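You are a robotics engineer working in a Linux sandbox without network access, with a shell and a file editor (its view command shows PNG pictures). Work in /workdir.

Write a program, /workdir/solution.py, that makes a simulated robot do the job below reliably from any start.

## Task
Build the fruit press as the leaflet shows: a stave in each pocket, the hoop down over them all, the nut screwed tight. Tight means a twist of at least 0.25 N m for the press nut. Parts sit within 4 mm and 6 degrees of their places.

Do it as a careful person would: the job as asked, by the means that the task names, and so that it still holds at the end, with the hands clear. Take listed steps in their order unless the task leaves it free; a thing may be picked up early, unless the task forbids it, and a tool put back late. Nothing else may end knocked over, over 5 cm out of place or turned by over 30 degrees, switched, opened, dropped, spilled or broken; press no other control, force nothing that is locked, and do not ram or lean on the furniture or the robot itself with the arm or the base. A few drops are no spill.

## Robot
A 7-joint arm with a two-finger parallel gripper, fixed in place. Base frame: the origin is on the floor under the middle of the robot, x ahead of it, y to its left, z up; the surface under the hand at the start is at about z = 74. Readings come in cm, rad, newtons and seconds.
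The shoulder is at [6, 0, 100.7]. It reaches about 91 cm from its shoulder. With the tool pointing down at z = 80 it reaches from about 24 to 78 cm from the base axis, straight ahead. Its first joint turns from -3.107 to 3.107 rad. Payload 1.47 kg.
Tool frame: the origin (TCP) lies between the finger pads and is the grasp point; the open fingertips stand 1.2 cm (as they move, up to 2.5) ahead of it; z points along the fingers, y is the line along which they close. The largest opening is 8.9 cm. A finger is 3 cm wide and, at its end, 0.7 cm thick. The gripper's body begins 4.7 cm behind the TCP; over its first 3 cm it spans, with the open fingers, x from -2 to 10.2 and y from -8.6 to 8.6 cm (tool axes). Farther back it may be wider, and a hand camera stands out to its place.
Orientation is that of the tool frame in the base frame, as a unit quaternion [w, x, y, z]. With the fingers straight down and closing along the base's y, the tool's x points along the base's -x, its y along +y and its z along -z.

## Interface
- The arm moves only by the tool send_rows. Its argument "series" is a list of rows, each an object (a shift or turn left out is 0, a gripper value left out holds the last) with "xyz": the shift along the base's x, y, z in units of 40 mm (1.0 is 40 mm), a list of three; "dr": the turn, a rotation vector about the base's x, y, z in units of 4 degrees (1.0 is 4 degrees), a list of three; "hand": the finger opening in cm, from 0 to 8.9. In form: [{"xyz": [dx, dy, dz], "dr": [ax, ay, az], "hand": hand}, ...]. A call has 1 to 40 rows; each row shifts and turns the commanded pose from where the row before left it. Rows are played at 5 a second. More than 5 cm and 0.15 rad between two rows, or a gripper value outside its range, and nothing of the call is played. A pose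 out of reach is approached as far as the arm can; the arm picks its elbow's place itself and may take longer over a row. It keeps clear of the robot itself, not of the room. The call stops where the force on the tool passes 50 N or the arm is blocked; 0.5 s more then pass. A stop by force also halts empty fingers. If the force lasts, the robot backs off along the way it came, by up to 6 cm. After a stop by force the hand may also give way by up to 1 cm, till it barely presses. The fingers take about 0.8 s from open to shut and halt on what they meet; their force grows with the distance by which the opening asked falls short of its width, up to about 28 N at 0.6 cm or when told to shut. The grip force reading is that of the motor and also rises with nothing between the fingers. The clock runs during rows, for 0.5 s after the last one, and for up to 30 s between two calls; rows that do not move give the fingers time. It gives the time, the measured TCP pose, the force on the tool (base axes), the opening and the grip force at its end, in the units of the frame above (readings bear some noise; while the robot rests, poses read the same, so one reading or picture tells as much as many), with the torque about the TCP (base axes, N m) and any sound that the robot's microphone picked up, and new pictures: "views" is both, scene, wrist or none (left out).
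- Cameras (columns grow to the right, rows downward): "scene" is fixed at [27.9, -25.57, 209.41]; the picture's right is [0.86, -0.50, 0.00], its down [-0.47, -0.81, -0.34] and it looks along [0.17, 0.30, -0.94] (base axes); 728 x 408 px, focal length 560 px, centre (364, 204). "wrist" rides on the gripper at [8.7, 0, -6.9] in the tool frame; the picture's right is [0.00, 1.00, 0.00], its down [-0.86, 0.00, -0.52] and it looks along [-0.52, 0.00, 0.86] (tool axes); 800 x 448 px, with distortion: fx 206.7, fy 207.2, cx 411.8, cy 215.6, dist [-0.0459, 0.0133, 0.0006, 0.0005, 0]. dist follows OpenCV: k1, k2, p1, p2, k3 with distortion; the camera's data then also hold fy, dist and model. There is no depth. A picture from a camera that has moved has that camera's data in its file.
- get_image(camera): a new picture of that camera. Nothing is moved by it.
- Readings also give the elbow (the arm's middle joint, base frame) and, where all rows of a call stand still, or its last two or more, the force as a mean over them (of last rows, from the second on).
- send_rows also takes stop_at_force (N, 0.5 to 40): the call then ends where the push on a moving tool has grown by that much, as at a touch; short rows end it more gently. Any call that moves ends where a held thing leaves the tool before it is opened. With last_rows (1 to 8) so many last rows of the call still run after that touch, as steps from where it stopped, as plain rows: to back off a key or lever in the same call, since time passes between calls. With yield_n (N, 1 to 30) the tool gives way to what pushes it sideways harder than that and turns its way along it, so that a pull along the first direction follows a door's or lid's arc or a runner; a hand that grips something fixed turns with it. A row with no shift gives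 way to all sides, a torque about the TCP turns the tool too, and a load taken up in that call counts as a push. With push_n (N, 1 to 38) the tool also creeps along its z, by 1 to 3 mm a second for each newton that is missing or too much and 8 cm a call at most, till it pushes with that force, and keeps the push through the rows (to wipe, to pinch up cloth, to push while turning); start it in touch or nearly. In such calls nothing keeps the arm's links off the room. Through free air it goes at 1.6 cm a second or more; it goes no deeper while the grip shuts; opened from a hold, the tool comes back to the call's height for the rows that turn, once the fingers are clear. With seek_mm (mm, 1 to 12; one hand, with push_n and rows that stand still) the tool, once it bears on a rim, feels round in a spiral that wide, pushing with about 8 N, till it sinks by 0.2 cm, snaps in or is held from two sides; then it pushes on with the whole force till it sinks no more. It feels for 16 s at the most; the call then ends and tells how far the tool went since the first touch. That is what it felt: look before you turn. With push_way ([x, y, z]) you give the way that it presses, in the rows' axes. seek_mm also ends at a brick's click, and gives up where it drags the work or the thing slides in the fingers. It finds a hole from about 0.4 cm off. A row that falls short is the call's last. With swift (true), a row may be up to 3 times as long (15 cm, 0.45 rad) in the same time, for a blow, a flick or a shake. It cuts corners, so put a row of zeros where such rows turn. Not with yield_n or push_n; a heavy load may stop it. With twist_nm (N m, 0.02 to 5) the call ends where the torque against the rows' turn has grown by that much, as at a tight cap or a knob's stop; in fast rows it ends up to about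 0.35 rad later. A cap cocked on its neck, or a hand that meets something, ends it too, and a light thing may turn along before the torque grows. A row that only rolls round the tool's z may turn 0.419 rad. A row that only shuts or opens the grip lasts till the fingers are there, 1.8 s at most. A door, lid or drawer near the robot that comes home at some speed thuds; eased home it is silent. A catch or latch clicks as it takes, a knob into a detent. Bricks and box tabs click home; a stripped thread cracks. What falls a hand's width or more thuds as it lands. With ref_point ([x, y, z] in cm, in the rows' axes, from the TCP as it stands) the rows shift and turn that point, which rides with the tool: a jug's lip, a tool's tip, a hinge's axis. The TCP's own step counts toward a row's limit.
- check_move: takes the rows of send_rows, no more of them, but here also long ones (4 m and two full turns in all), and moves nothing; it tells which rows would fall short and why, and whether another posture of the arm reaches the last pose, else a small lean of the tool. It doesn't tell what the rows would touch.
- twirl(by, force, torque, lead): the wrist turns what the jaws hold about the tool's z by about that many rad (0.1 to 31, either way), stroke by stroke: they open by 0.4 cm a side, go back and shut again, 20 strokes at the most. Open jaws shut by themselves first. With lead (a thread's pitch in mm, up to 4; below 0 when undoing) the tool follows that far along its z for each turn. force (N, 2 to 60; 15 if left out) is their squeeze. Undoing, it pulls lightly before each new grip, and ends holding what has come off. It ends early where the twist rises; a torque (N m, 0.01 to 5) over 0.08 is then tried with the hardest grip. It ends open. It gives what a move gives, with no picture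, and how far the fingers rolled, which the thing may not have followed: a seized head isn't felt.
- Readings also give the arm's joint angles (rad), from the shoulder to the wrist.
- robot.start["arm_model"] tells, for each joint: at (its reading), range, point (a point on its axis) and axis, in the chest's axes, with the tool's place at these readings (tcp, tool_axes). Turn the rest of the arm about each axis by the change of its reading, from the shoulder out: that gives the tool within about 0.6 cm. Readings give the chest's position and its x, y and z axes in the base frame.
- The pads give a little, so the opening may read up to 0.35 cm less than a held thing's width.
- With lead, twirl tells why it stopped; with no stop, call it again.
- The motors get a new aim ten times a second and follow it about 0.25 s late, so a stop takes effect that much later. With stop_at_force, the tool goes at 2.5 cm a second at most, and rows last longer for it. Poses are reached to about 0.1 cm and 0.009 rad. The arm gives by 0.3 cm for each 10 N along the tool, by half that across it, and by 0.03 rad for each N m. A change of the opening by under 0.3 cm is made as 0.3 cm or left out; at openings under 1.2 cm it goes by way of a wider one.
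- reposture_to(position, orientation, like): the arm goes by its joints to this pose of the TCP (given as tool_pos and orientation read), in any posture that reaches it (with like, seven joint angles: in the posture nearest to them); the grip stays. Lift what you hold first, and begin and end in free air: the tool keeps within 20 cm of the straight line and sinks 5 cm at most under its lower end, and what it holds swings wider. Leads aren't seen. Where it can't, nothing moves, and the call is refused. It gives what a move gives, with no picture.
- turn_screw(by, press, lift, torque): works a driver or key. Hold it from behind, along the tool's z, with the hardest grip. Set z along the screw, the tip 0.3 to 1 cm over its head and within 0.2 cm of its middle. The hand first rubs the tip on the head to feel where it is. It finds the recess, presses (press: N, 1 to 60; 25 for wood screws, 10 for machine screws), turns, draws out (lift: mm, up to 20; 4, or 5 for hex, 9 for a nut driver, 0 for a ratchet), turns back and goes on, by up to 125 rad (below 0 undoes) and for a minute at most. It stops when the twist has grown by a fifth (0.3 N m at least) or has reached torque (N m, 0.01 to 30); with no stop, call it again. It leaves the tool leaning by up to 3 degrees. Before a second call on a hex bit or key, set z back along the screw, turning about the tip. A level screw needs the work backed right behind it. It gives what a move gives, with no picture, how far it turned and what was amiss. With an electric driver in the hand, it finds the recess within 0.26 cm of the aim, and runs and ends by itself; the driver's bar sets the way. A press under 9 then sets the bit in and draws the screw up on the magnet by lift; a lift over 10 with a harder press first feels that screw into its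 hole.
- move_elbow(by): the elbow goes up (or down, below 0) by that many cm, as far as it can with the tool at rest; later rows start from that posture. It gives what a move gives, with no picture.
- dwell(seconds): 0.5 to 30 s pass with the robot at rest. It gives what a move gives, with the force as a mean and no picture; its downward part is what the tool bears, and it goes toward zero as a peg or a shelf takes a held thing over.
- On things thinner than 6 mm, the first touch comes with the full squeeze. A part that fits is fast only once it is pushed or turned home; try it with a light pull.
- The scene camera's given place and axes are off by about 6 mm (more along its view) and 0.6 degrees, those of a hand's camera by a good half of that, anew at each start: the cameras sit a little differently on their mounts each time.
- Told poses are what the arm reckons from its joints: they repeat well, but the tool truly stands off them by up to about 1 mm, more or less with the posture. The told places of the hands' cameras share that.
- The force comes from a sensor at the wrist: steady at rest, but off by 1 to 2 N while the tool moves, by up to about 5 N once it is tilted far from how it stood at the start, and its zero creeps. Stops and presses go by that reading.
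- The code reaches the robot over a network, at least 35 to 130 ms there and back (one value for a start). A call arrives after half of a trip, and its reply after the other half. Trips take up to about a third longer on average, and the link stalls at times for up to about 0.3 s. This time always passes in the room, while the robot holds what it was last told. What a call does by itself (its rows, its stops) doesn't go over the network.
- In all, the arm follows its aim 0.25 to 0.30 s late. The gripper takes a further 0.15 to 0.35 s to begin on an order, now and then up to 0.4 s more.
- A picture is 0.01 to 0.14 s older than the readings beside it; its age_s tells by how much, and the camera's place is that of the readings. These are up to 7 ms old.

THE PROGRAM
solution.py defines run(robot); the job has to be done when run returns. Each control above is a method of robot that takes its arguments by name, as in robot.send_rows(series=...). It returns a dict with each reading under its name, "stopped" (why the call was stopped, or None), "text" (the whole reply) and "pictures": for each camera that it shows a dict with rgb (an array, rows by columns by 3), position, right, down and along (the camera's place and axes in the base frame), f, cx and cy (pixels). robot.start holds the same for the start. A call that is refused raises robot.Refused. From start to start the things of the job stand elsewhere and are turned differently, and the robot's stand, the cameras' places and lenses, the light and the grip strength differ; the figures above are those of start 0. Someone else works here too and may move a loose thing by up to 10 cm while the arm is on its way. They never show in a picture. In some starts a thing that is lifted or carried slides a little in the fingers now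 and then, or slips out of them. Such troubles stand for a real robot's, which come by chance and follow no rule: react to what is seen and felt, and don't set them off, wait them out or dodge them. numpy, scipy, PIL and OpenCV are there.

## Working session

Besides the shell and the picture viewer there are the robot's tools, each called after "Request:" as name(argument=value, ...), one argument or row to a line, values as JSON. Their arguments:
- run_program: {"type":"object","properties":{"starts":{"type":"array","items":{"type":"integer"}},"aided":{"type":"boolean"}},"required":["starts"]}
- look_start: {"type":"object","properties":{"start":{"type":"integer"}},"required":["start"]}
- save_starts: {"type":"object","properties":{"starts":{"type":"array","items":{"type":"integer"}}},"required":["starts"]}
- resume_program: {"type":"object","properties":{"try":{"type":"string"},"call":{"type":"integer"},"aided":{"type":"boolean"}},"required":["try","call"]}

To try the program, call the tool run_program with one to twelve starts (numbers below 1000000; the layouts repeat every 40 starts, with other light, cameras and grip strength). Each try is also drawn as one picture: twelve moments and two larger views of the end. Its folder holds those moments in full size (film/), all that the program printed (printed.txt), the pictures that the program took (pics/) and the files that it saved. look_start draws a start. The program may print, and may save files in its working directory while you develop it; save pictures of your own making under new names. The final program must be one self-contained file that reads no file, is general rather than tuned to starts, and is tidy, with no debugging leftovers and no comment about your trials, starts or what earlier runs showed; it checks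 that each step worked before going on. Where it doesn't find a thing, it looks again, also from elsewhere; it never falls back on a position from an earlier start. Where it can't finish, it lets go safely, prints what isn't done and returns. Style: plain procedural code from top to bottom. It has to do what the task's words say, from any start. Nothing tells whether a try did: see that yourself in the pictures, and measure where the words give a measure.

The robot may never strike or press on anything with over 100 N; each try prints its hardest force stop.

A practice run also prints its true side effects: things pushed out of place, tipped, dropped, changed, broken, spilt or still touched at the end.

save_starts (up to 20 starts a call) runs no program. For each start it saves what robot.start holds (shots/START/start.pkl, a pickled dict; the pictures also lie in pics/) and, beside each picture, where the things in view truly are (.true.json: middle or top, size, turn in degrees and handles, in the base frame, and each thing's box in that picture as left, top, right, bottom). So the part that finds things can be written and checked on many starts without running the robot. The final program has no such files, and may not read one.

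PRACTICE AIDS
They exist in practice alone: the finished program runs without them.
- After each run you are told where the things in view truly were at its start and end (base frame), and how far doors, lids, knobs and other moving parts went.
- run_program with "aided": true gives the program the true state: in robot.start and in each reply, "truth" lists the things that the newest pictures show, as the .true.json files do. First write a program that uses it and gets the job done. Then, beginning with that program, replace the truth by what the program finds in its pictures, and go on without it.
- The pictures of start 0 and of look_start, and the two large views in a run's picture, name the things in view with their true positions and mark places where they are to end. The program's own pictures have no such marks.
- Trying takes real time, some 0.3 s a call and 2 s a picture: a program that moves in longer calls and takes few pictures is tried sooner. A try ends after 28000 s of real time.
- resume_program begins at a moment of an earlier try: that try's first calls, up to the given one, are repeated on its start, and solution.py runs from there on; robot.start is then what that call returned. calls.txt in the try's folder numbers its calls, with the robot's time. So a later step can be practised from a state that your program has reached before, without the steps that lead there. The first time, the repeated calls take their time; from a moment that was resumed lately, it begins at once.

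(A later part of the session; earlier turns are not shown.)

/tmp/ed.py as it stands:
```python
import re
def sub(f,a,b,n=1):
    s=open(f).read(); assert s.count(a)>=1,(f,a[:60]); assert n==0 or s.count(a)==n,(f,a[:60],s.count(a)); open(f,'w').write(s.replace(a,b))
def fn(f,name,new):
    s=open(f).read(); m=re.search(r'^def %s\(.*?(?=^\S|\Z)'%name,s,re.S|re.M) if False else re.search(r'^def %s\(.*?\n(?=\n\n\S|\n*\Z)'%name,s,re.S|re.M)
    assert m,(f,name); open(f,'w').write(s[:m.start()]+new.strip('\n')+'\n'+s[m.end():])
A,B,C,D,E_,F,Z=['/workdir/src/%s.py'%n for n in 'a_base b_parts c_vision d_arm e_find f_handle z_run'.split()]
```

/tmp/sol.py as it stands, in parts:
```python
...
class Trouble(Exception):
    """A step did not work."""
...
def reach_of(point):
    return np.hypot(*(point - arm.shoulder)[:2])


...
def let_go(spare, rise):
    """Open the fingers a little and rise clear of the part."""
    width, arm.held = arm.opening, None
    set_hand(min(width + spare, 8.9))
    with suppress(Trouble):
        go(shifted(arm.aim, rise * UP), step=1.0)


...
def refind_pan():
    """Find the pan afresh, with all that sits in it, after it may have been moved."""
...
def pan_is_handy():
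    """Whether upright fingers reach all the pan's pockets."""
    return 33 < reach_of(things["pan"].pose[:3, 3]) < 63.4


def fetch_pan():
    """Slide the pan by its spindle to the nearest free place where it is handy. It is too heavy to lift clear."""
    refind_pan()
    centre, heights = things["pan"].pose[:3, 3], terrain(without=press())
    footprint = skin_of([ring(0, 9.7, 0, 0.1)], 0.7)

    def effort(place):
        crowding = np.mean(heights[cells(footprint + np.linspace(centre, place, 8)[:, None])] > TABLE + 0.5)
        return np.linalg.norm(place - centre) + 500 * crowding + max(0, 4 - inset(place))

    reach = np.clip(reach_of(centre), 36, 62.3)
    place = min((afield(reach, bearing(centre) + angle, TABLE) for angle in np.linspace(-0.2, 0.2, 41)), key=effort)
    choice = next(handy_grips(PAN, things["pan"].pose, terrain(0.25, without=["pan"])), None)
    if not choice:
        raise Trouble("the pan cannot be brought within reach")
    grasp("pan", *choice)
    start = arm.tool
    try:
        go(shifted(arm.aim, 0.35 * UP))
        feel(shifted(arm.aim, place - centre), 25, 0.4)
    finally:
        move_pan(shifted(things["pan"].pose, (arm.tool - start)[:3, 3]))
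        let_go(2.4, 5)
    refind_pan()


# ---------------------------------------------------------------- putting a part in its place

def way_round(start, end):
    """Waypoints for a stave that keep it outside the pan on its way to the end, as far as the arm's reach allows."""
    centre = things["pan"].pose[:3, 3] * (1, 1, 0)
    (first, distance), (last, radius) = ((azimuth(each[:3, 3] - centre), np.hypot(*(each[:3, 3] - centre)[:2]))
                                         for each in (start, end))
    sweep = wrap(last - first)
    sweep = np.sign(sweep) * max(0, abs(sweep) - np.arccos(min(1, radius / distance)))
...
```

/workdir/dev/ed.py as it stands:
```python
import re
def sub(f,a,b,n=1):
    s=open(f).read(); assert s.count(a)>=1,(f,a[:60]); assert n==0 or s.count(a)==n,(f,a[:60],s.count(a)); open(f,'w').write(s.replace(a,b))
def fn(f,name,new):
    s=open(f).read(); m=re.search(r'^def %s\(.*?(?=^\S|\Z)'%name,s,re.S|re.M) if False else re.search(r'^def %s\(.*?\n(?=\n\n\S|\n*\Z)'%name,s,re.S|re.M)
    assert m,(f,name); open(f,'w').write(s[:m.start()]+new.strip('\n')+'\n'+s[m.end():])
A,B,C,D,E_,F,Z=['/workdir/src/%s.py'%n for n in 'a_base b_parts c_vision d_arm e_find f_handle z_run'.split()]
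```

Request:
run_program(
  starts=[86,6,46,88,107,3,24,36],
  aided=true,
)

```text
start 86: the program ran to its end; ended at 562 s after 202 calls; force stops 0; side effects: none; picture: runs/033_start86/film.png
truly, at the start (base frame, cm): press pan middle [58.4, 18.3, 81.3], turned 31.0 degrees; stave middle [35.3, 38.8, 78.8], turned 44.0 degrees; stave middle [38.5, 41.9, 78.8], turned 44.0 degrees; stave middle [41.8, 45.0, 78.8], turned 44.0 degrees; stave middle [39.7, 34.2, 78.8], turned 44.0 degrees; stave middle [42.9, 37.3, 78.8], turned 44.0 degrees; stave middle [46.2, 40.4, 78.8], turned 44.0 degrees; stave middle [44.1, 29.6, 78.8], turned 44.0 degrees; stave middle [47.3, 32.7, 78.8], turned 44.0 degrees; stave middle [50.6, 35.8, 78.8], turned 44.0 degrees; stave middle [49.5, 43.5, 78.8], turned 44.0 degrees; basket hoop middle [91.6, 7.1, 75.9], turned -43.0 degrees; strainer disc middle [79.7, 1.0, 75.7], turned -43.0 degrees; pressing plate middle [88.6, -7.3, 77.1], turned -43.0 degrees; spacer block middle [68.8, -0.1, 76.1], turned -117.0 degrees; thrust washer middle [74.6, -6.3, 75.4], turned 41.0 degrees
truly, at the end (base frame, cm): press pan middle [58.4, 18.3, 81.3], turned 31.0 degrees; stave middle [35.3, 38.8, 78.8], turned 43.0 degrees; stave middle [38.5, 41.9, 78.8], turned 43.0 degrees; stave middle [41.8, 45.0, 78.8], turned 43.0 degrees; stave middle [39.7, 34.2, 78.8], turned 43.0 degrees; stave middle [42.9, 37.3, 78.8], turned 43.0 degrees; stave middle [46.2, 40.4, 78.8], turned 43.0 degrees; stave middle [60.1, 23.7, 81.2], turned 67.0 degrees; stave middle [62.5, 21.6, 81.2], turned 31.0 degrees; stave middle [56.9, 24.0, 81.2], turned 103.0 degrees; stave middle [49.5, 43.5, 78.8], turned 43.0 degrees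; basket hoop middle [91.6, 7.1, 75.9], turned -43.0 degrees; pressing plate middle [58.0, 19.0, 80.9], turned -27.0 degrees; spacer block middle [68.8, -0.1, 76.1], turned -117.0 degrees; thrust washer middle [74.6, -6.3, 75.4], turned 41.0 degrees; press nut middle [76.0, -17.9, 75.5], turned -41.0 degrees
Not done: enough. Still to be fitted: stave 3, stave 4, stave 5, stave 6, stave 7, stave 8, stave 9, hoop, spacer, washer, nut. | prints 3 sim 561.6 calls 202 pics 43 real 813

start 6: the program ran to its end; ended at 403 s after 162 calls; force stops 0; side effects: none; picture: runs/033_start6/film.png
truly, at the start (base frame, cm): press pan middle [58.4, 18.3, 81.3], turned 31.0 degrees; stave middle [35.3, 38.8, 78.8], turned 44.0 degrees; stave middle [38.5, 41.9, 78.8], turned 44.0 degrees; stave middle [41.8, 45.0, 78.8], turned 44.0 degrees; stave middle [39.7, 34.2, 78.8], turned 44.0 degrees; stave middle [42.9, 37.3, 78.8], turned 44.0 degrees; stave middle [46.2, 40.4, 78.8], turned 44.0 degrees; stave middle [44.1, 29.6, 78.8], turned 44.0 degrees; stave middle [47.3, 32.7, 78.8], turned 44.0 degrees; stave middle [50.6, 35.8, 78.8], turned 44.0 degrees; stave middle [49.5, 43.5, 78.8], turned 44.0 degrees; basket hoop middle [91.6, 7.1, 75.9], turned -43.0 degrees; strainer disc middle [79.7, 1.0, 75.7], turned -43.0 degrees; pressing plate middle [88.6, -7.3, 77.1], turned -43.0 degrees; spacer block middle [68.8, -0.1, 76.1], turned -117.0 degrees; thrust washer middle [74.6, -6.3, 75.4], turned 41.0 degrees
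truly, at the end (base frame, cm): press pan middle [58.4, 18.3, 81.3], turned 31.0 degrees; stave middle [35.3, 38.8, 78.8], turned 44.0 degrees; stave middle [38.5, 41.9, 78.8], turned 44.0 degrees; stave middle [41.8, 45.0, 78.8], turned 44.0 degrees; stave middle [39.7, 34.2, 78.8], turned 44.0 degrees; stave middle [43.0, 37.3, 78.8], turned 44.0 degrees; stave middle [46.2, 40.4, 78.8], turned 44.0 degrees; stave middle [60.1, 23.7, 81.2], turned 67.0 degrees; stave middle [62.5, 21.6, 81.2], turned 31.0 degrees; stave middle [56.9, 24.0, 81.2], turned 103.0 degrees; stave middle [49.5, 43.5, 78.8], turned 44.0 degrees; basket hoop middle [91.6, 7.1, 75.9], turned -43.0 degrees; pressing plate middle [58.1, 19.0, 80.9], turned -28.0 degrees; spacer block middle [68.8, -0.1, 76.1], turned -117.0 degrees; thrust washer middle [74.6, -6.3, 75.4], turned 41.0 degrees; press nut middle [76.0, -17.9, 75.5], turned -41.0 degrees
Not done: enough. Still to be fitted: stave 3, stave 4, stave 5, stave 6, stave 7, stave 8, stave 9, hoop, spacer, washer, nut. | prints 2 sim 403.4 calls 162 pics 32 real 667

start 46: the program ran to its end; ended at 395 s after 164 calls; force stops 0; side effects: none; picture: runs/033_start46/film.png
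truly, at the start (base frame, cm): press pan middle [58.4, 18.3, 81.3], turned 31.0 degrees; stave middle [35.3, 38.8, 78.8], turned 44.0 degrees; stave middle [38.5, 41.9, 78.8], turned 44.0 degrees; stave middle [41.8, 45.0, 78.8], turned 44.0 degrees; stave middle [39.7, 34.2, 78.8], turned 44.0 degrees; stave middle [42.9, 37.3, 78.8], turned 44.0 degrees; stave middle [46.2, 40.4, 78.8], turned 44.0 degrees; stave middle [44.1, 29.6, 78.8], turned 44.0 degrees; stave middle [47.3, 32.7, 78.8], turned 44.0 degrees; stave middle [50.6, 35.8, 78.8], turned 44.0 degrees; stave middle [49.5, 43.5, 78.8], turned 44.0 degrees; basket hoop middle [91.6, 7.1, 75.9], turned -43.0 degrees; strainer disc middle [79.7, 1.0, 75.7], turned -43.0 degrees; pressing plate middle [88.6, -7.3, 77.1], turned -43.0 degrees; spacer block middle [68.8, -0.1, 76.1], turned -117.0 degrees; thrust washer middle [74.6, -6.3, 75.4], turned 41.0 degrees
truly, at the end (base frame, cm): press pan middle [58.4, 18.3, 81.3], turned 31.0 degrees; stave middle [35.3, 38.8, 78.8], turned 43.0 degrees; stave middle [38.5, 41.9, 78.8], turned 43.0 degrees; stave middle [41.8, 45.0, 78.8], turned 43.0 degrees; stave middle [39.7, 34.2, 78.8], turned 43.0 degrees; stave middle [42.9, 37.3, 78.8], turned 43.0 degrees; stave middle [46.2, 40.4, 78.8], turned 43.0 degrees; stave middle [60.1, 23.7, 81.2], turned 67.0 degrees; stave middle [62.5, 21.6, 81.2], turned 31.0 degrees; stave middle [56.8, 24.0, 81.2], turned 102.0 degrees; stave middle [49.5, 43.5, 78.8], turned 43.0 degrees; basket hoop middle [91.6, 7.1, 75.9], turned -43.0 degrees; strainer disc middle [58.0, 19.0, 78.1], turned -30.0 degrees; pressing plate middle [58.0, 19.0, 80.9], turned -29.0 degrees; spacer block middle [68.8, -0.1,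 76.1], turned -117.0 degrees; thrust washer middle [74.6, -6.3, 75.4], turned 41.0 degrees
Not done: enough. Still to be fitted: stave 3, stave 4, stave 5, stave 6, stave 7, stave 8, stave 9, hoop, spacer, washer, nut. | prints 2 sim 395.4 calls 164 pics 32 real 645

start 88: the program ran to its end; ended at 686 s after 286 calls; force stops 0; side effects: none; picture: runs/033_start88/film.png
truly, at the start (base frame, cm): press pan middle [68.9, 21.5, 81.3], turned 36.0 degrees; stave middle [34.2, 39.9, 78.8], turned 27.0 degrees; stave middle [38.3, 41.9, 78.8], turned 27.0 degrees; stave middle [42.3, 43.9, 78.8], turned 27.0 degrees; stave middle [37.1, 34.2, 78.8], turned 27.0 degrees; stave middle [41.1, 36.2, 78.8], turned 27.0 degrees; stave middle [45.2, 38.2, 78.8], turned 27.0 degrees; stave middle [40.0, 28.4, 78.8], turned 27.0 degrees; stave middle [44.0, 30.5, 78.8], turned 27.0 degrees; stave middle [48.0, 32.5, 78.8], turned 27.0 degrees; stave middle [49.2, 40.2, 78.8], turned 27.0 degrees; basket hoop middle [90.7, 9.7, 75.9], turned -45.0 degrees; strainer disc middle [78.6, 4.0, 75.7], turned -45.0 degrees; pressing plate middle [87.2, -4.6, 77.1], turned -45.0 degrees; spacer block middle [70.2, -1.2, 76.6], turned -45.0 degrees; thrust washer middle [75.1, -6.0, 75.4], turned -45.0 degrees
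truly, at the end (base frame, cm): press pan middle [65.4, 21.7, 81.3], turned 57.0 degrees; stave middle [34.2, 39.9, 78.8], turned 27.0 degrees; stave middle [38.3, 41.9, 78.8], turned 27.0 degrees; stave middle [42.3, 43.9, 78.8], turned 27.0 degrees; stave middle [37.1, 34.2, 78.8], turned 27.0 degrees; stave middle [41.1, 36.2, 78.8], turned 27.0 degrees; stave middle [45.2, 38.2, 78.8], turned 27.0 degrees; stave middle [40.0, 28.4, 78.8], turned 27.0 degrees; stave middle [64.4, 27.3, 81.2], turned -87.0 degrees; stave middle [67.5, 26.5, 81.2], turned -123.0 degrees; stave middle [61.5, 26.2, 81.2], turned -51.0 degrees; basket hoop middle [90.7, 9.7, 75.9], turned -45.0 degrees; pressing plate middle [64.7, 22.1, 80.9], turned -18.0 degrees; spacer block middle [70.2, -1.2, 76.6], turned -45.0 degrees; thrust washer middle [75.1, -6.0, 75.4], turned -45.0 degrees; press nut middle [76.1, -16.2, 75.5], turned -46.0 degrees
Not done: enough. Still to be fitted: stave 0, stave 3, stave 4, stave 5, stave 6, stave 7, stave 8, hoop, spacer, washer, nut. | prints 3 sim 685.5 calls 286 pics 68 real 831

start 107: the program ran to its end; ended at 510 s after 192 calls; force stops 0; side effects: none; picture: runs/033_start107/film.png
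truly, at the start (base frame, cm): press pan middle [64.1, 34.3, 81.3], turned -109.0 degrees; stave middle [31.6, 50.0, 78.8], turned 37.0 degrees; stave middle [35.2, 52.7, 78.8], turned 37.0 degrees; stave middle [38.8, 55.4, 78.8], turned 37.0 degrees; stave middle [35.4, 44.9, 78.8], turned 37.0 degrees; stave middle [39.0, 47.5, 78.8], turned 37.0 degrees; stave middle [42.6, 50.2, 78.8], turned 37.0 degrees; stave middle [39.3, 39.7, 78.8], turned 37.0 degrees; stave middle [42.9, 42.4, 78.8], turned 37.0 degrees; stave middle [46.5, 45.1, 78.8], turned 37.0 degrees; stave middle [46.3, 52.9, 78.8], turned 37.0 degrees; basket hoop middle [85.7, 16.2, 75.9], turned -46.0 degrees; strainer disc middle [70.8, 13.7, 75.7], turned -40.0 degrees; pressing plate middle [78.8, 3.8, 77.1], turned 55.0 degrees; spacer block middle [65.0, 5.6, 76.6], turned -46.0 degrees; thrust washer middle [69.8, 0.7, 75.4], turned -46.0 degrees
truly, at the end (base frame, cm): press pan middle [59.7, 31.8, 81.3], turned -110.0 degrees; stave middle [31.6, 50.0, 78.8], turned 37.0 degrees; stave middle [35.2, 52.6, 78.8], turned 37.0 degrees; stave middle [38.8, 55.3, 78.8], turned 37.0 degrees; stave middle [35.4, 44.8, 78.8], turned 37.0 degrees; stave middle [39.0, 47.5, 78.8], turned 37.0 degrees; stave middle [42.7, 50.2, 78.8], turned 37.0 degrees; stave middle [64.6, 28.3, 81.2], turned -38.0 degrees; stave middle [61.8, 26.5, 81.2], turned -74.0 degrees; stave middle [58.7, 26.6, 81.2], turned -110.0 degrees; stave middle [46.3, 52.9, 78.8], turned 37.0 degrees; basket hoop middle [85.7, 16.2, 75.9], turned -46.0 degrees; strainer disc middle [60.5, 31.5, 78.1], turned -28.0 degrees; pressing plate middle [60.4, 31.6, 80.9], turned 78.0 degrees; spacer block middle [65.0, 5.6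, 76.6], turned -46.0 degrees; thrust washer middle [69.8, 0.7, 75.4], turned -46.0 degrees
Not done: enough. Still to be fitted: stave 3, stave 4, stave 5, stave 6, stave 7, stave 8, stave 9, hoop, spacer, washer, nut. | prints 2 sim 509.9 calls 192 pics 43 real 713

start 3: the program ran to its end; ended at 468 s after 187 calls; force stops 0; side effects: none; picture: runs/033_start3/film.png
truly, at the start (base frame, cm): press pan middle [40.9, -21.1, 81.3], turned 50.0 degrees; stave middle [38.5, 14.1, 78.8], turned 1.0 degrees; stave middle [43.0, 14.1, 78.8], turned 1.0 degrees; stave middle [47.5, 14.2, 78.8], turned 1.0 degrees; stave middle [38.6, 7.7, 78.8], turned 1.0 degrees; stave middle [43.1, 7.7, 78.8], turned 1.0 degrees; stave middle [47.6, 7.8, 78.8], turned 1.0 degrees; stave middle [38.7, 1.3, 78.8], turned 1.0 degrees; stave middle [43.2, 1.3, 78.8], turned 1.0 degrees; stave middle [47.7, 1.4, 78.8], turned 1.0 degrees; stave middle [52.1, 7.9, 78.8], turned 1.0 degrees; basket hoop middle [54.8, -49.5, 75.9], turned -90.0 degrees; strainer disc middle [42.2, -44.9, 75.7], turned -90.0 degrees; pressing plate middle [41.3, -59.4, 77.1], turned -105.0 degrees; spacer block middle [27.5, -40.9, 76.1], turned 69.0 degrees; thrust washer middle [34.3, -47.7, 75.4], turned 75.0 degrees
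truly, at the end (base frame, cm): press pan middle [40.9, -21.1, 81.3], turned 50.0 degrees; stave middle [38.5, 14.1, 78.8], turned 1.0 degrees; stave middle [43.0, 14.1, 78.8], turned 1.0 degrees; stave middle [47.5, 14.2, 78.8], turned 1.0 degrees; stave middle [38.6, 7.7, 78.8], turned 1.0 degrees; stave middle [43.1, 7.7, 78.8], turned 1.0 degrees; stave middle [47.6, 7.8, 78.8], turned 1.0 degrees; stave middle [43.7, -16.6, 81.2], turned -130.0 degrees; stave middle [40.7, -15.4, 81.2], turned -94.0 degrees; stave middle [37.6, -16.1, 81.2], turned -58.0 degrees; stave middle [52.1, 7.9, 78.8], turned 1.0 degrees; basket hoop middle [54.8, -49.5, 75.9], turned -90.0 degrees; pressing plate middle [40.3, -20.5, 80.9], turned -70.0 degrees; spacer block middle [27.5, -40.9, 76.1], turned 69.0 degrees; thrust washer middle [34.3, -47.7, 75.4], turned 75.0 degrees; press nut middle [27.7, -58.7, 75.6], turned -107.0 degrees
Not done: enough. Still to be fitted: stave 3, stave 4, stave 5, stave 6, stave 7, stave 8, stave 9, hoop, spacer, washer, nut. | prints 3 sim 467.6 calls 187 pics 37 real 720

start 24: the program ran to its end; ended at 433 s after 165 calls; force stops 0; side effects: none; picture: runs/033_start24/film.png
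truly, at the start (base frame, cm): press pan middle [46.6, 21.4, 81.3], turned -134.0 degrees; stave middle [22.0, 40.3, 78.8], turned 45.0 degrees; stave middle [25.2, 43.4, 78.8], turned 45.0 degrees; stave middle [28.4, 46.6, 78.8], turned 45.0 degrees; stave middle [26.6, 35.7, 78.8], turned 45.0 degrees; stave middle [29.7, 38.9, 78.8], turned 45.0 degrees; stave middle [32.9, 42.1, 78.8], turned 45.0 degrees; stave middle [31.1, 31.2, 78.8], turned 45.0 degrees; stave middle [34.3, 34.4, 78.8], turned 45.0 degrees; stave middle [37.4, 37.5, 78.8], turned 45.0 degrees; stave middle [36.1, 45.2, 78.8], turned 45.0 degrees; basket hoop middle [80.4, 8.2, 75.9], turned -30.0 degrees; strainer disc middle [61.8, 4.7, 75.7], turned -41.0 degrees; pressing plate middle [72.1, -5.2, 77.1], turned -111.0 degrees; spacer block middle [52.6, 1.4, 76.6], turned 96.0 degrees; thrust washer middle [56.4, -8.7, 75.1], turned 108.0 degrees
truly, at the end (base frame, cm): press pan middle [46.6, 21.4, 81.3], turned -134.0 degrees; stave middle [22.0, 40.3, 78.8], turned 45.0 degrees; stave middle [25.2, 43.4, 78.8], turned 45.0 degrees; stave middle [28.4, 46.6, 78.8], turned 45.0 degrees; stave middle [26.5, 35.7, 78.8], turned 45.0 degrees; stave middle [29.7, 38.9, 78.8], turned 45.0 degrees; stave middle [32.9, 42.1, 78.8], turned 45.0 degrees; stave middle [46.4, 15.7, 81.2], turned -98.0 degrees; stave middle [43.5, 17.1, 81.2], turned -134.0 degrees; stave middle [49.6, 16.2, 81.2], turned -62.0 degrees; stave middle [36.1, 45.2, 78.8], turned 45.0 degrees; basket hoop middle [80.4, 8.2, 75.9], turned -30.0 degrees; strainer disc middle [47.2, 20.8, 78.1], turned -15.0 degrees; pressing plate middle [47.1, 20.8, 80.9], turned -74.0 degrees; spacer block middle [52.6,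 1.4, 76.6], turned 96.0 degrees; thrust washer middle [56.4, -8.7, 75.1], turned 108.0 degrees
Not done: enough. Still to be fitted: stave 3, stave 4, stave 5, stave 6, stave 7, stave 8, stave 9, hoop, spacer, washer, nut. | prints 2 sim 432.6 calls 165 pics 32 real 688

start 36: the program ran to its end; ended at 499 s after 176 calls; force stops 0; side effects: none; picture: runs/033_start36/film.png
truly, at the start (base frame, cm): press pan middle [55.5, 28.5, 81.3], turned -36.0 degrees; stave middle [30.8, 46.9, 78.8], turned 52.0 degrees; stave middle [33.6, 50.4, 78.8], turned 52.0 degrees; stave middle [36.3, 54.0, 78.8], turned 52.0 degrees; stave middle [35.9, 43.0, 78.8], turned 52.0 degrees; stave middle [38.6, 46.5, 78.8], turned 52.0 degrees; stave middle [41.4, 50.1, 78.8], turned 52.0 degrees; stave middle [41.0, 39.1, 78.8], turned 52.0 degrees; stave middle [43.7, 42.6, 78.8], turned 52.0 degrees; stave middle [46.5, 46.2, 78.8], turned 52.0 degrees; stave middle [44.1, 53.7, 78.8], turned 52.0 degrees; basket hoop middle [84.9, 21.2, 75.9], turned -45.0 degrees; strainer disc middle [72.7, 15.7, 75.7], turned -45.0 degrees; pressing plate middle [80.0, 7.6, 77.1], turned 42.0 degrees; spacer block middle [64.3, 10.5, 76.6], turned -45.0 degrees; thrust washer middle [65.7, 3.7, 75.2], turned -35.0 degrees
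truly, at the end (base frame, cm): press pan middle [55.5, 28.5, 81.3], turned -36.0 degrees; stave middle [30.8, 46.9, 78.8], turned 52.0 degrees; stave middle [33.6, 50.4, 78.8], turned 52.0 degrees; stave middle [36.3, 54.0, 78.8], turned 52.0 degrees; stave middle [35.9, 43.0, 78.8], turned 52.0 degrees; stave middle [38.6, 46.5, 78.8], turned 52.0 degrees; stave middle [41.4, 50.1, 78.8], turned 52.0 degrees; stave middle [60.2, 26.1, 81.2], turned 144.0 degrees; stave middle [61.2, 29.1, 81.2], turned 180.0 degrees; stave middle [60.2, 32.2, 81.2], turned 36.0 degrees; stave middle [44.1, 53.7, 78.8], turned 52.0 degrees; basket hoop middle [84.9, 21.2, 75.9], turned -45.0 degrees; pressing plate middle [55.9, 29.1, 80.9], turned 69.0 degrees; spacer block middle [64.3, 10.5, 76.6], turned -45.0 degrees; thrust washer middle [65.7, 3.7, 75.2], turned -35.0 degrees; press nut middle [72.0, -4.3, 75.7], turned 176.0 degrees
Not done: enough. Still to be fitted: stave 3, stave 4, stave 5, stave 6, stave 7, stave 8, stave 9, hoop, spacer, washer, nut. | prints 2 sim 499.1 calls 176 pics 38 real 932
```

```bash
cd /workdir; for s in 86 6 46 88 107 3 24 36; do echo "== $s"; grep -A8 "STEP check_heights" runs/033_start$s/log.txt | grep "stop_at_force': 4" | sed -E "s/ T \[.*//; s/ +/ /g" | cut -c1-110; grep "PRINT\|fit PAN 6" runs/033_start$s/log.txt | cut -c1-100; grep -A5 "STEP touch" runs/033_start$s/log.txt | grep "stop_at_force': 4" | sed -E "s/.*\} \[[^,]*, [^,]*, ([0-9.]*)\].*/\1/" | tr '\n' ' '; echo; done
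```

```text
== 86
[32 146s] send_rows 14 {'stop_at_force': 4} [57.7, 19.03, 90.69] F [-0.1, 0.3, 1.2]
[64 290s] send_rows 13 {'stop_at_force': 4} [57.75, 18.94, 90.69] F [-0.2, 1.0, 0.8]
[21 46s]     fit PAN 6 [57.73 18.96 73.88 -5.1   0.28] [0.88 0.84 0.91 0.84 0.88 0.9 ]
[33 147s] PRINT looking round: the heights were off by -0.29 cm
[53 192s]     fit PAN 6 [57.73 18.94 74.1  -4.93  0.24] [0.87 0.83 0.91 0.83 0.88 0.9 ]
[163 478s] PRINT stave 0: TEST touch skipped
[200 558s] PRINT Not done: enough. Still to be fitted: stave 3, stave 4, stave 5, stave 6, stave 7, 
87.1 87.12 87.17 
== 6
[32 147s] send_rows 14 {'stop_at_force': 4} [58.07, 18.86, 90.95] F [-0.8, 0.2, 1.1]
[19 43s]     fit PAN 6 [57.96 18.93 73.99 31.01  0.05] [0.91 0.86 0.95 0.86 0.91 0.93]
[127 325s] PRINT stave 0: TEST touch skipped
[160 399s] PRINT Not done: enough. Still to be fitted: stave 3, stave 4, stave 5, stave 6, stave 7, 
87.41 87.41 87.42 
== 46
[32 151s] send_rows 14 {'stop_at_force': 4} [57.94, 18.95, 90.95] F [-0.3, 0.0, 0.3]
[21 48s]     fit PAN 6 [57.98 18.94 73.97 30.51  0.04] [0.9  0.86 0.95 0.88 0.91 0.93]
[127 328s] PRINT stave 0: TEST touch skipped
[162 392s] PRINT Not done: enough. Still to be fitted: stave 3, stave 4, stave 5, stave 6, stave 7, 
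87.4 87.42 87.4 
== 88
[61 218s] send_rows 13 {'stop_at_force': 4} [66.16, 22.11, 90.98] F [-0.1, -0.8, 0.4]
[17 42s]     fit PAN 6 [68.38 22.11 73.98 -0.22  0.05] [0.89 0.87 0.94 0.85 0.89 0.91]
[111 321s] PRINT strainer: the pan has been moved out of reach
[248 603s] PRINT stave 1: TEST touch skipped
[284 682s] PRINT Not done: enough. Still to be fitted: stave 0, stave 3, stave 4, stave 5, stave 6, 
87.42 87.43 87.45 
== 107
[64 227s] send_rows 14 {'stop_at_force': 4} [60.43, 31.58, 90.93] F [-0.1, -0.2, 0.3]
[20 46s]     fit PAN 6 [64.9  34.03 73.88 -1.23  0.07] [0.87 0.83 0.91 0.82 0.87 0.89]
[156 425s] PRINT stave 1: TEST touch skipped
[190 506s] PRINT Not done: enough. Still to be fitted: stave 3, stave 4, stave 5, stave 6, stave 7, 
87.4 87.38 87.38 
== 3
[31 152s] send_rows 13 {'stop_at_force': 4} [40.31, -20.5, 90.94] F [0.3, 0.3, 0.9]
[20 47s]     fit PAN 6 [ 40.27 -20.53  74.01  14.1    0.06] [0.91 0.86 0.94 0.86 0.9  0.93]
[48 181s] PRINT strainer: it slipped out of the fingers
[148 378s] PRINT stave 1: TEST touch skipped
[185 464s] PRINT Not done: enough. Still to be fitted: stave 3, stave 4, stave 5, stave 6, stave 7, 
87.39 87.39 87.39 
== 24
[32 150s] send_rows 14 {'stop_at_force': 4} [47.15, 20.83, 91.01] F [-1.0, -0.6, 1.0]
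[20 46s]     fit PAN 6 [47.17 20.8  73.98 10.05  0.01] [0.92 0.86 0.95 0.87 0.9  0.93]
[130 348s] PRINT stave 0: TEST touch skipped
[163 429s] PRINT Not done: enough. Still to be fitted: stave 3, stave 4, stave 5, stave 6, stave 7, 
87.45 87.45 87.44 
== 36
[45 236s] send_rows 13 {'stop_at_force': 4} [55.84, 29.17, 90.98] F [0.1, -0.2, 1.1]
[21 45s]     fit PAN 6 [55.92 29.15 73.96 -0.21  0.11] [0.89 0.84 0.94 0.86 0.88 0.92]
[137 418s] PRINT stave 1: TEST touch skipped
[174 495s] PRINT Not done: enough. Still to be fitted: stave 3, stave 4, stave 5, stave 6, stave 7, 
87.42 87.42 87.42 
```

```bash
cd /workdir && awk -F'[[ ]' '$2>=30 && $2<=150' runs/033_start88/log.txt | grep "STEP fetch\|STEP grasp\|stop_at_force': 25\|LOCATE pan\|PRINT\|STEP refind\|STEP hover\|fit PAN 3\|STEP put_aside\|send_rows 1  " | sed -E "s/ +/ /g; s/ J \[[^]]*\]//" | cut -c1-150; grep -n "^PAN = " -A14 src/b_parts.py
```

```text
[35 159s] fit PAN 3 [68.34 22.14 74. 35.79 0.01] -> [68.4 22.14 73.98 35.76 0.05] 0.91
[35 159s] fit PAN 3 [68.4 22.14 74. 35.76 0. ] -> [68.4 22.14 73.98 35.77 0.04] 0.91
[35 159s] STEP grasp pan
[42 173s] send_rows 1 [68.39, 22.15, 87.3] F [0.2, -1.0, -0.1] T [0.02, 0.02, 0.02] w 1.13 
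[44 177s] send_rows 11 {'stop_at_force': 25} [64.74, 21.61, 87.78] F [5.8, 8.2, -2.7] T [0.23, -0.13, 0.03] w 1.17 
[45 179s] send_rows 1 [64.7, 21.57, 87.8] F [0.3, -0.4, -0.3] T [0.06, 0.06, 0.01] w 3.51 
[46 181s] STEP refind_pan 
[51 190s] LOCATE pan 16 [66.17 22.14 73.99 13.92 0.02] 1.1 2s truth off 0.82 tilt 0 next [0.2, 0.16]
[57 206s] fit PAN 3 [66.17 22.14 73.99 13.92 0.02] -> [66.19 22.14 73.98 13.89 0.06] 0.92
[57 206s] fit PAN 3 [66.19 22.14 74. 49.89 0. ] -> [66.19 22.14 73.98 49.89 0.05] 0.92
[62 219s] STEP fetch_pan 
[62 219s] STEP refind_pan 
[67 228s] LOCATE pan 16 [66.15 22.16 74. 49.88 0.02] 1.1 0s truth off 0.65 tilt 0 next []
[73 243s] fit PAN 3 [66.15 22.16 74. 49.88 0.02] -> [66.18 22.14 73.98 49.8 0.04] 0.92
[73 243s] fit PAN 3 [66.18 22.14 74. 49.8 0. ] -> [66.18 22.14 73.98 49.8 0.03] 0.92
[73 243s] STEP grasp pan
[80 257s] send_rows 1 [66.19, 22.16, 87.39] F [0.4, -0.7, -0.1] T [0.21, 0.12, -0.01] w 1.17 
[82 260s] send_rows 6 {'stop_at_force': 25} [64.81, 21.66, 87.89] F [7.3, 2.0, -4.0] T [0.19, -0.12, 0.01] w 1.17 
[83 262s] send_rows 1 [64.77, 21.7, 87.94] F [0.7, -0.9, -0.3] T [0.14, 0.11, 0.01] w 3.51 
[84 264s] STEP refind_pan 
[89 272s] LOCATE pan 16 [66.26 22.21 74. 13.69 0.02] 1.11 1s truth off 0.81 tilt 0 next [0.21, 0.17]
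[95 289s] fit PAN 3 [66.26 22.21 74. 13.69 0.02] -> [66.27 22.18 73.98 13.7 0.02] 0.92
[95 289s] fit PAN 3 [66.27 22.18 74. 49.7 0. ] -> [66.27 22.18 73.98 49.71 0.03] 0.92
[102 308s] STEP grasp strainer
[110 320s] send_rows 1 [78.29, 4.04, 78.07] F [0.6, -0.7, -0.2] T [0.12, 0.1, 0.02] w 2.3 
[111 321s] STEP hover 
[111 321s] PRINT strainer: the pan has been moved out of reach
[111 321s] STEP put_aside 
[115 337s] send_rows 1 [46.99, 21.31, 77.05] F [0.6, -0.7, 0.0] T [0.1, 0.1, 0.03] w 3.86 
[116 339s] STEP fetch_pan 
[116 339s] STEP refind_pan 
[121 348s] LOCATE pan 16 [66.24 22.16 74. 49.73 0.01] 1.1 0s truth off 0.65 tilt 0 next []
[127 363s] fit PAN 3 [66.24 22.16 74. 49.73 0.01] -> [66.27 22.18 73.98 49.71 0.01] 0.92
[127 363s] fit PAN 3 [66.27 22.18 74. 49.71 0. ] -> [66.27 22.18 73.98 49.71 0.02] 0.92
[127 363s] STEP grasp pan
[135 377s] send_rows 1 [66.28, 22.22, 87.37] F [-0.1, -0.5, 0.1] T [0.05, 0.16, 0.03] w 1.17 
[137 380s] send_rows 6 {'stop_at_force': 25} [64.52, 22.05, 87.52] F [4.1, 6.3, -7.6] T [0.17, -0.12, 0.02] w 1.17 
[138 382s] send_rows 1 [64.51, 22.03, 87.61] F [0.2, -0.7, -0.1] T [0.1, 0.04, 0.01] w 3.51 
[139 384s] STEP refind_pan 
[144 392s] LOCATE pan 16 [64.71 22.14 73.99 21.1 0.03] 1.1 1s truth off 0.82 tilt 0 next [0.19, 0.17]
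[150 409s] fit PAN 3 [64.71 22.14 73.99 21.1 0.03] -> [64.73 22.16 73.98 21.11 0.06] 0.92
[150 409s] fit PAN 3 [64.73 22.16 74. 57.11 0. ] -> [64.73 22.16 73.98 57.1 0.04] 0.92
109:PAN = shape(
110-    [ring(0, 8.2, 2.8, 3.4), ring(8.2, 8.8, 2.8, 4.55), ring(4.35, 4.55, 4.4, 5.05), ring(5.95, 6.15, 4.4, 5.05),
111-     ring(0, 0.57, 3.4, 14.4), box((-0.55, 0.55), (-10.4, -8.2), (1.5, 2.9))],
112-    pan_edges(), rests=spins(40)[:4], clear=0.8, twins=[],
113-    grips=pinch((0, 0, 14.4), 1.1, (0, 4), 3.5, spins(24), least=1.0))
114-TRAY = shape(
115-    [box((-16.45, 16.45), (-11.93, 11.93), (0.9, 1))],
116-    rectangle((-16.45, 16.45), (-11.93, 11.93), 1, 1.0), rests=spins(120)[:60], clear=0.62)
117-RACK_RIM = rectangle((-7.4, 19.4), (-9.45, 9.45), 1, 1.0)
118-RACK = shape(
119-    [box((-7.4, 19.4), (-9.45, 9.45), (0.9, 1))]
120-    + [box((x - 1.05, x + 1.05), (y - 1.6, y + 1.6), (1, 2.5)) for x, y in SOCKETS],
121-    np.vstack([RACK_RIM] + [line((x + side, y - 1.3, 8.53), (x + side, y + 1.3, 8.53))
122-                            for x, y in SOCKETS for side in (-0.45, 0.45)]),
123-    rests=spins(120), clear=0.7)
```

```bash
cd /workdir && python3 - <<'E'
exec(open('dev/ed.py').read())
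sub(F,'''def fetch_pan():
    """Slide the pan by its spindle to the nearest free place where it is handy. It is too heavy to lift clear."""
    refind_pan()
    centre,''','''def slide_pan():
    """Slide the pan by its spindle to the nearest free place where it is handy.

    It is too heavy to lift clear, and a very short pull only rocks it on its feet.
    """
    centre,''')
sub(F,'''    reach = np.clip(reach_of(centre), 36, 62.3)
''','''    reach = np.clip(reach_of(centre) - 2.5, 36, 62.3)
''')
sub(F,'''        let_go(2.4, 5)
    refind_pan()
''','''        let_go(2.4, 5)


def fetch_pan():
    """Bring the pan to where it is handy."""
    for _ in range(4):
        refind_pan()
        if pan_is_handy():
            return
        slide_pan()
    raise Trouble("the pan cannot be brought within reach")
''')
sub(F,'''    if not choice:
        raise Trouble("the pan cannot be brought within reach")''','''    if not choice:
        raise Trouble("the fingers cannot reach the pan's spindle")''')
E
cat src/[a-z]_*.py > solution.py && cp solution.py /tmp/sol.py && python3 /tmp/lint.py; awk 'length>120' src/*.py; sed -n '/^def pan_is_handy/,/^# ---/p' solution.py; cp solution.py /tmp/final_C.py
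```

```text
unused ['run']
dups []
go unused set() undefined {'step', 'hand'} shadows set()
travel unused set() undefined {'hand'} shadows set()
1833 Counter({120: 2})
33 []
def pan_is_handy():
    """Whether upright fingers reach all the pan's pockets."""
    return 33 < reach_of(things["pan"].pose[:3, 3]) < 63.4


def over_spindle(roll, tips, opening=3.0):
    """The tool over the spindle with its fingertips at a height."""
    centre = things["pan"].pose[:3, 3]
    return pose((*centre[:2], tips + fingertip(opening)), attitude(bearing(centre) + roll))


def check_heights():
    """Touch the spindle's tip to check the heights that the arm tells, and correct them where they are off."""
    top = over_spindle(0, TABLE + SPINDLE_TOP, 0)
    travel(shifted(top, 2 * UP), hand=0)
    settle(shifted(top, 2 * UP), within=0.15)
    touched = feel(shifted(top, -UP), 4, 0.25)
    error = arm.tool[2, 3] - top[2, 3]
    go(shifted(top, 3 * UP))
    if not touched or abs(error) > 0.8:
        raise Trouble("the spindle is not where it was seen")
    if abs(error) > 0.15:
        arm.height_error += error
        arm.aim = shifted(arm.aim, -error * UP)
        raise Trouble(f"the heights were off by {error:.2f} cm")


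def slide_pan():
    """Slide the pan by its spindle to the nearest free place where it is handy.

    It is too heavy to lift clear, and a very short pull only rocks it on its feet.
    """
    centre, heights = things["pan"].pose[:3, 3], terrain(without=press())
    footprint = skin_of([ring(0, 9.7, 0, 0.1)], 0.7)

    def effort(place):
        crowding = np.mean(heights[cells(footprint + np.linspace(centre, place, 8)[:, None])] > TABLE + 0.5)
        return np.linalg.norm(place - centre) + 500 * crowding + max(0, 4 - inset(place))

    reach = np.clip(reach_of(centre) - 2.5, 36, 62.3)
    place = min((afield(reach, bearing(centre) + angle, TABLE) for angle in np.linspace(-0.2, 0.2, 41)), key=effort)
    choice = next(handy_grips(PAN, things["pan"].pose, terrain(0.25, without=["pan"])), None)
    if not choice:
        raise Trouble("the fingers cannot reach the pan's spindle")
    grasp("pan", *choice)
    start = arm.tool
    try:
        go(shifted(arm.aim, 0.35 * UP))
        feel(shifted(arm.aim, place - centre), 25, 0.4)
    finally:
        move_pan(shifted(things["pan"].pose, (arm.tool - start)[:3, 3]))
        let_go(2.4, 5)


def fetch_pan():
    """Bring the pan to where it is handy."""
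    for _ in range(4):
        refind_pan()
        if pan_is_handy():
            return
        slide_pan()
    raise Trouble("the pan cannot be brought within reach")


# ---------------------------------------------------------------- putting a part in its place
```

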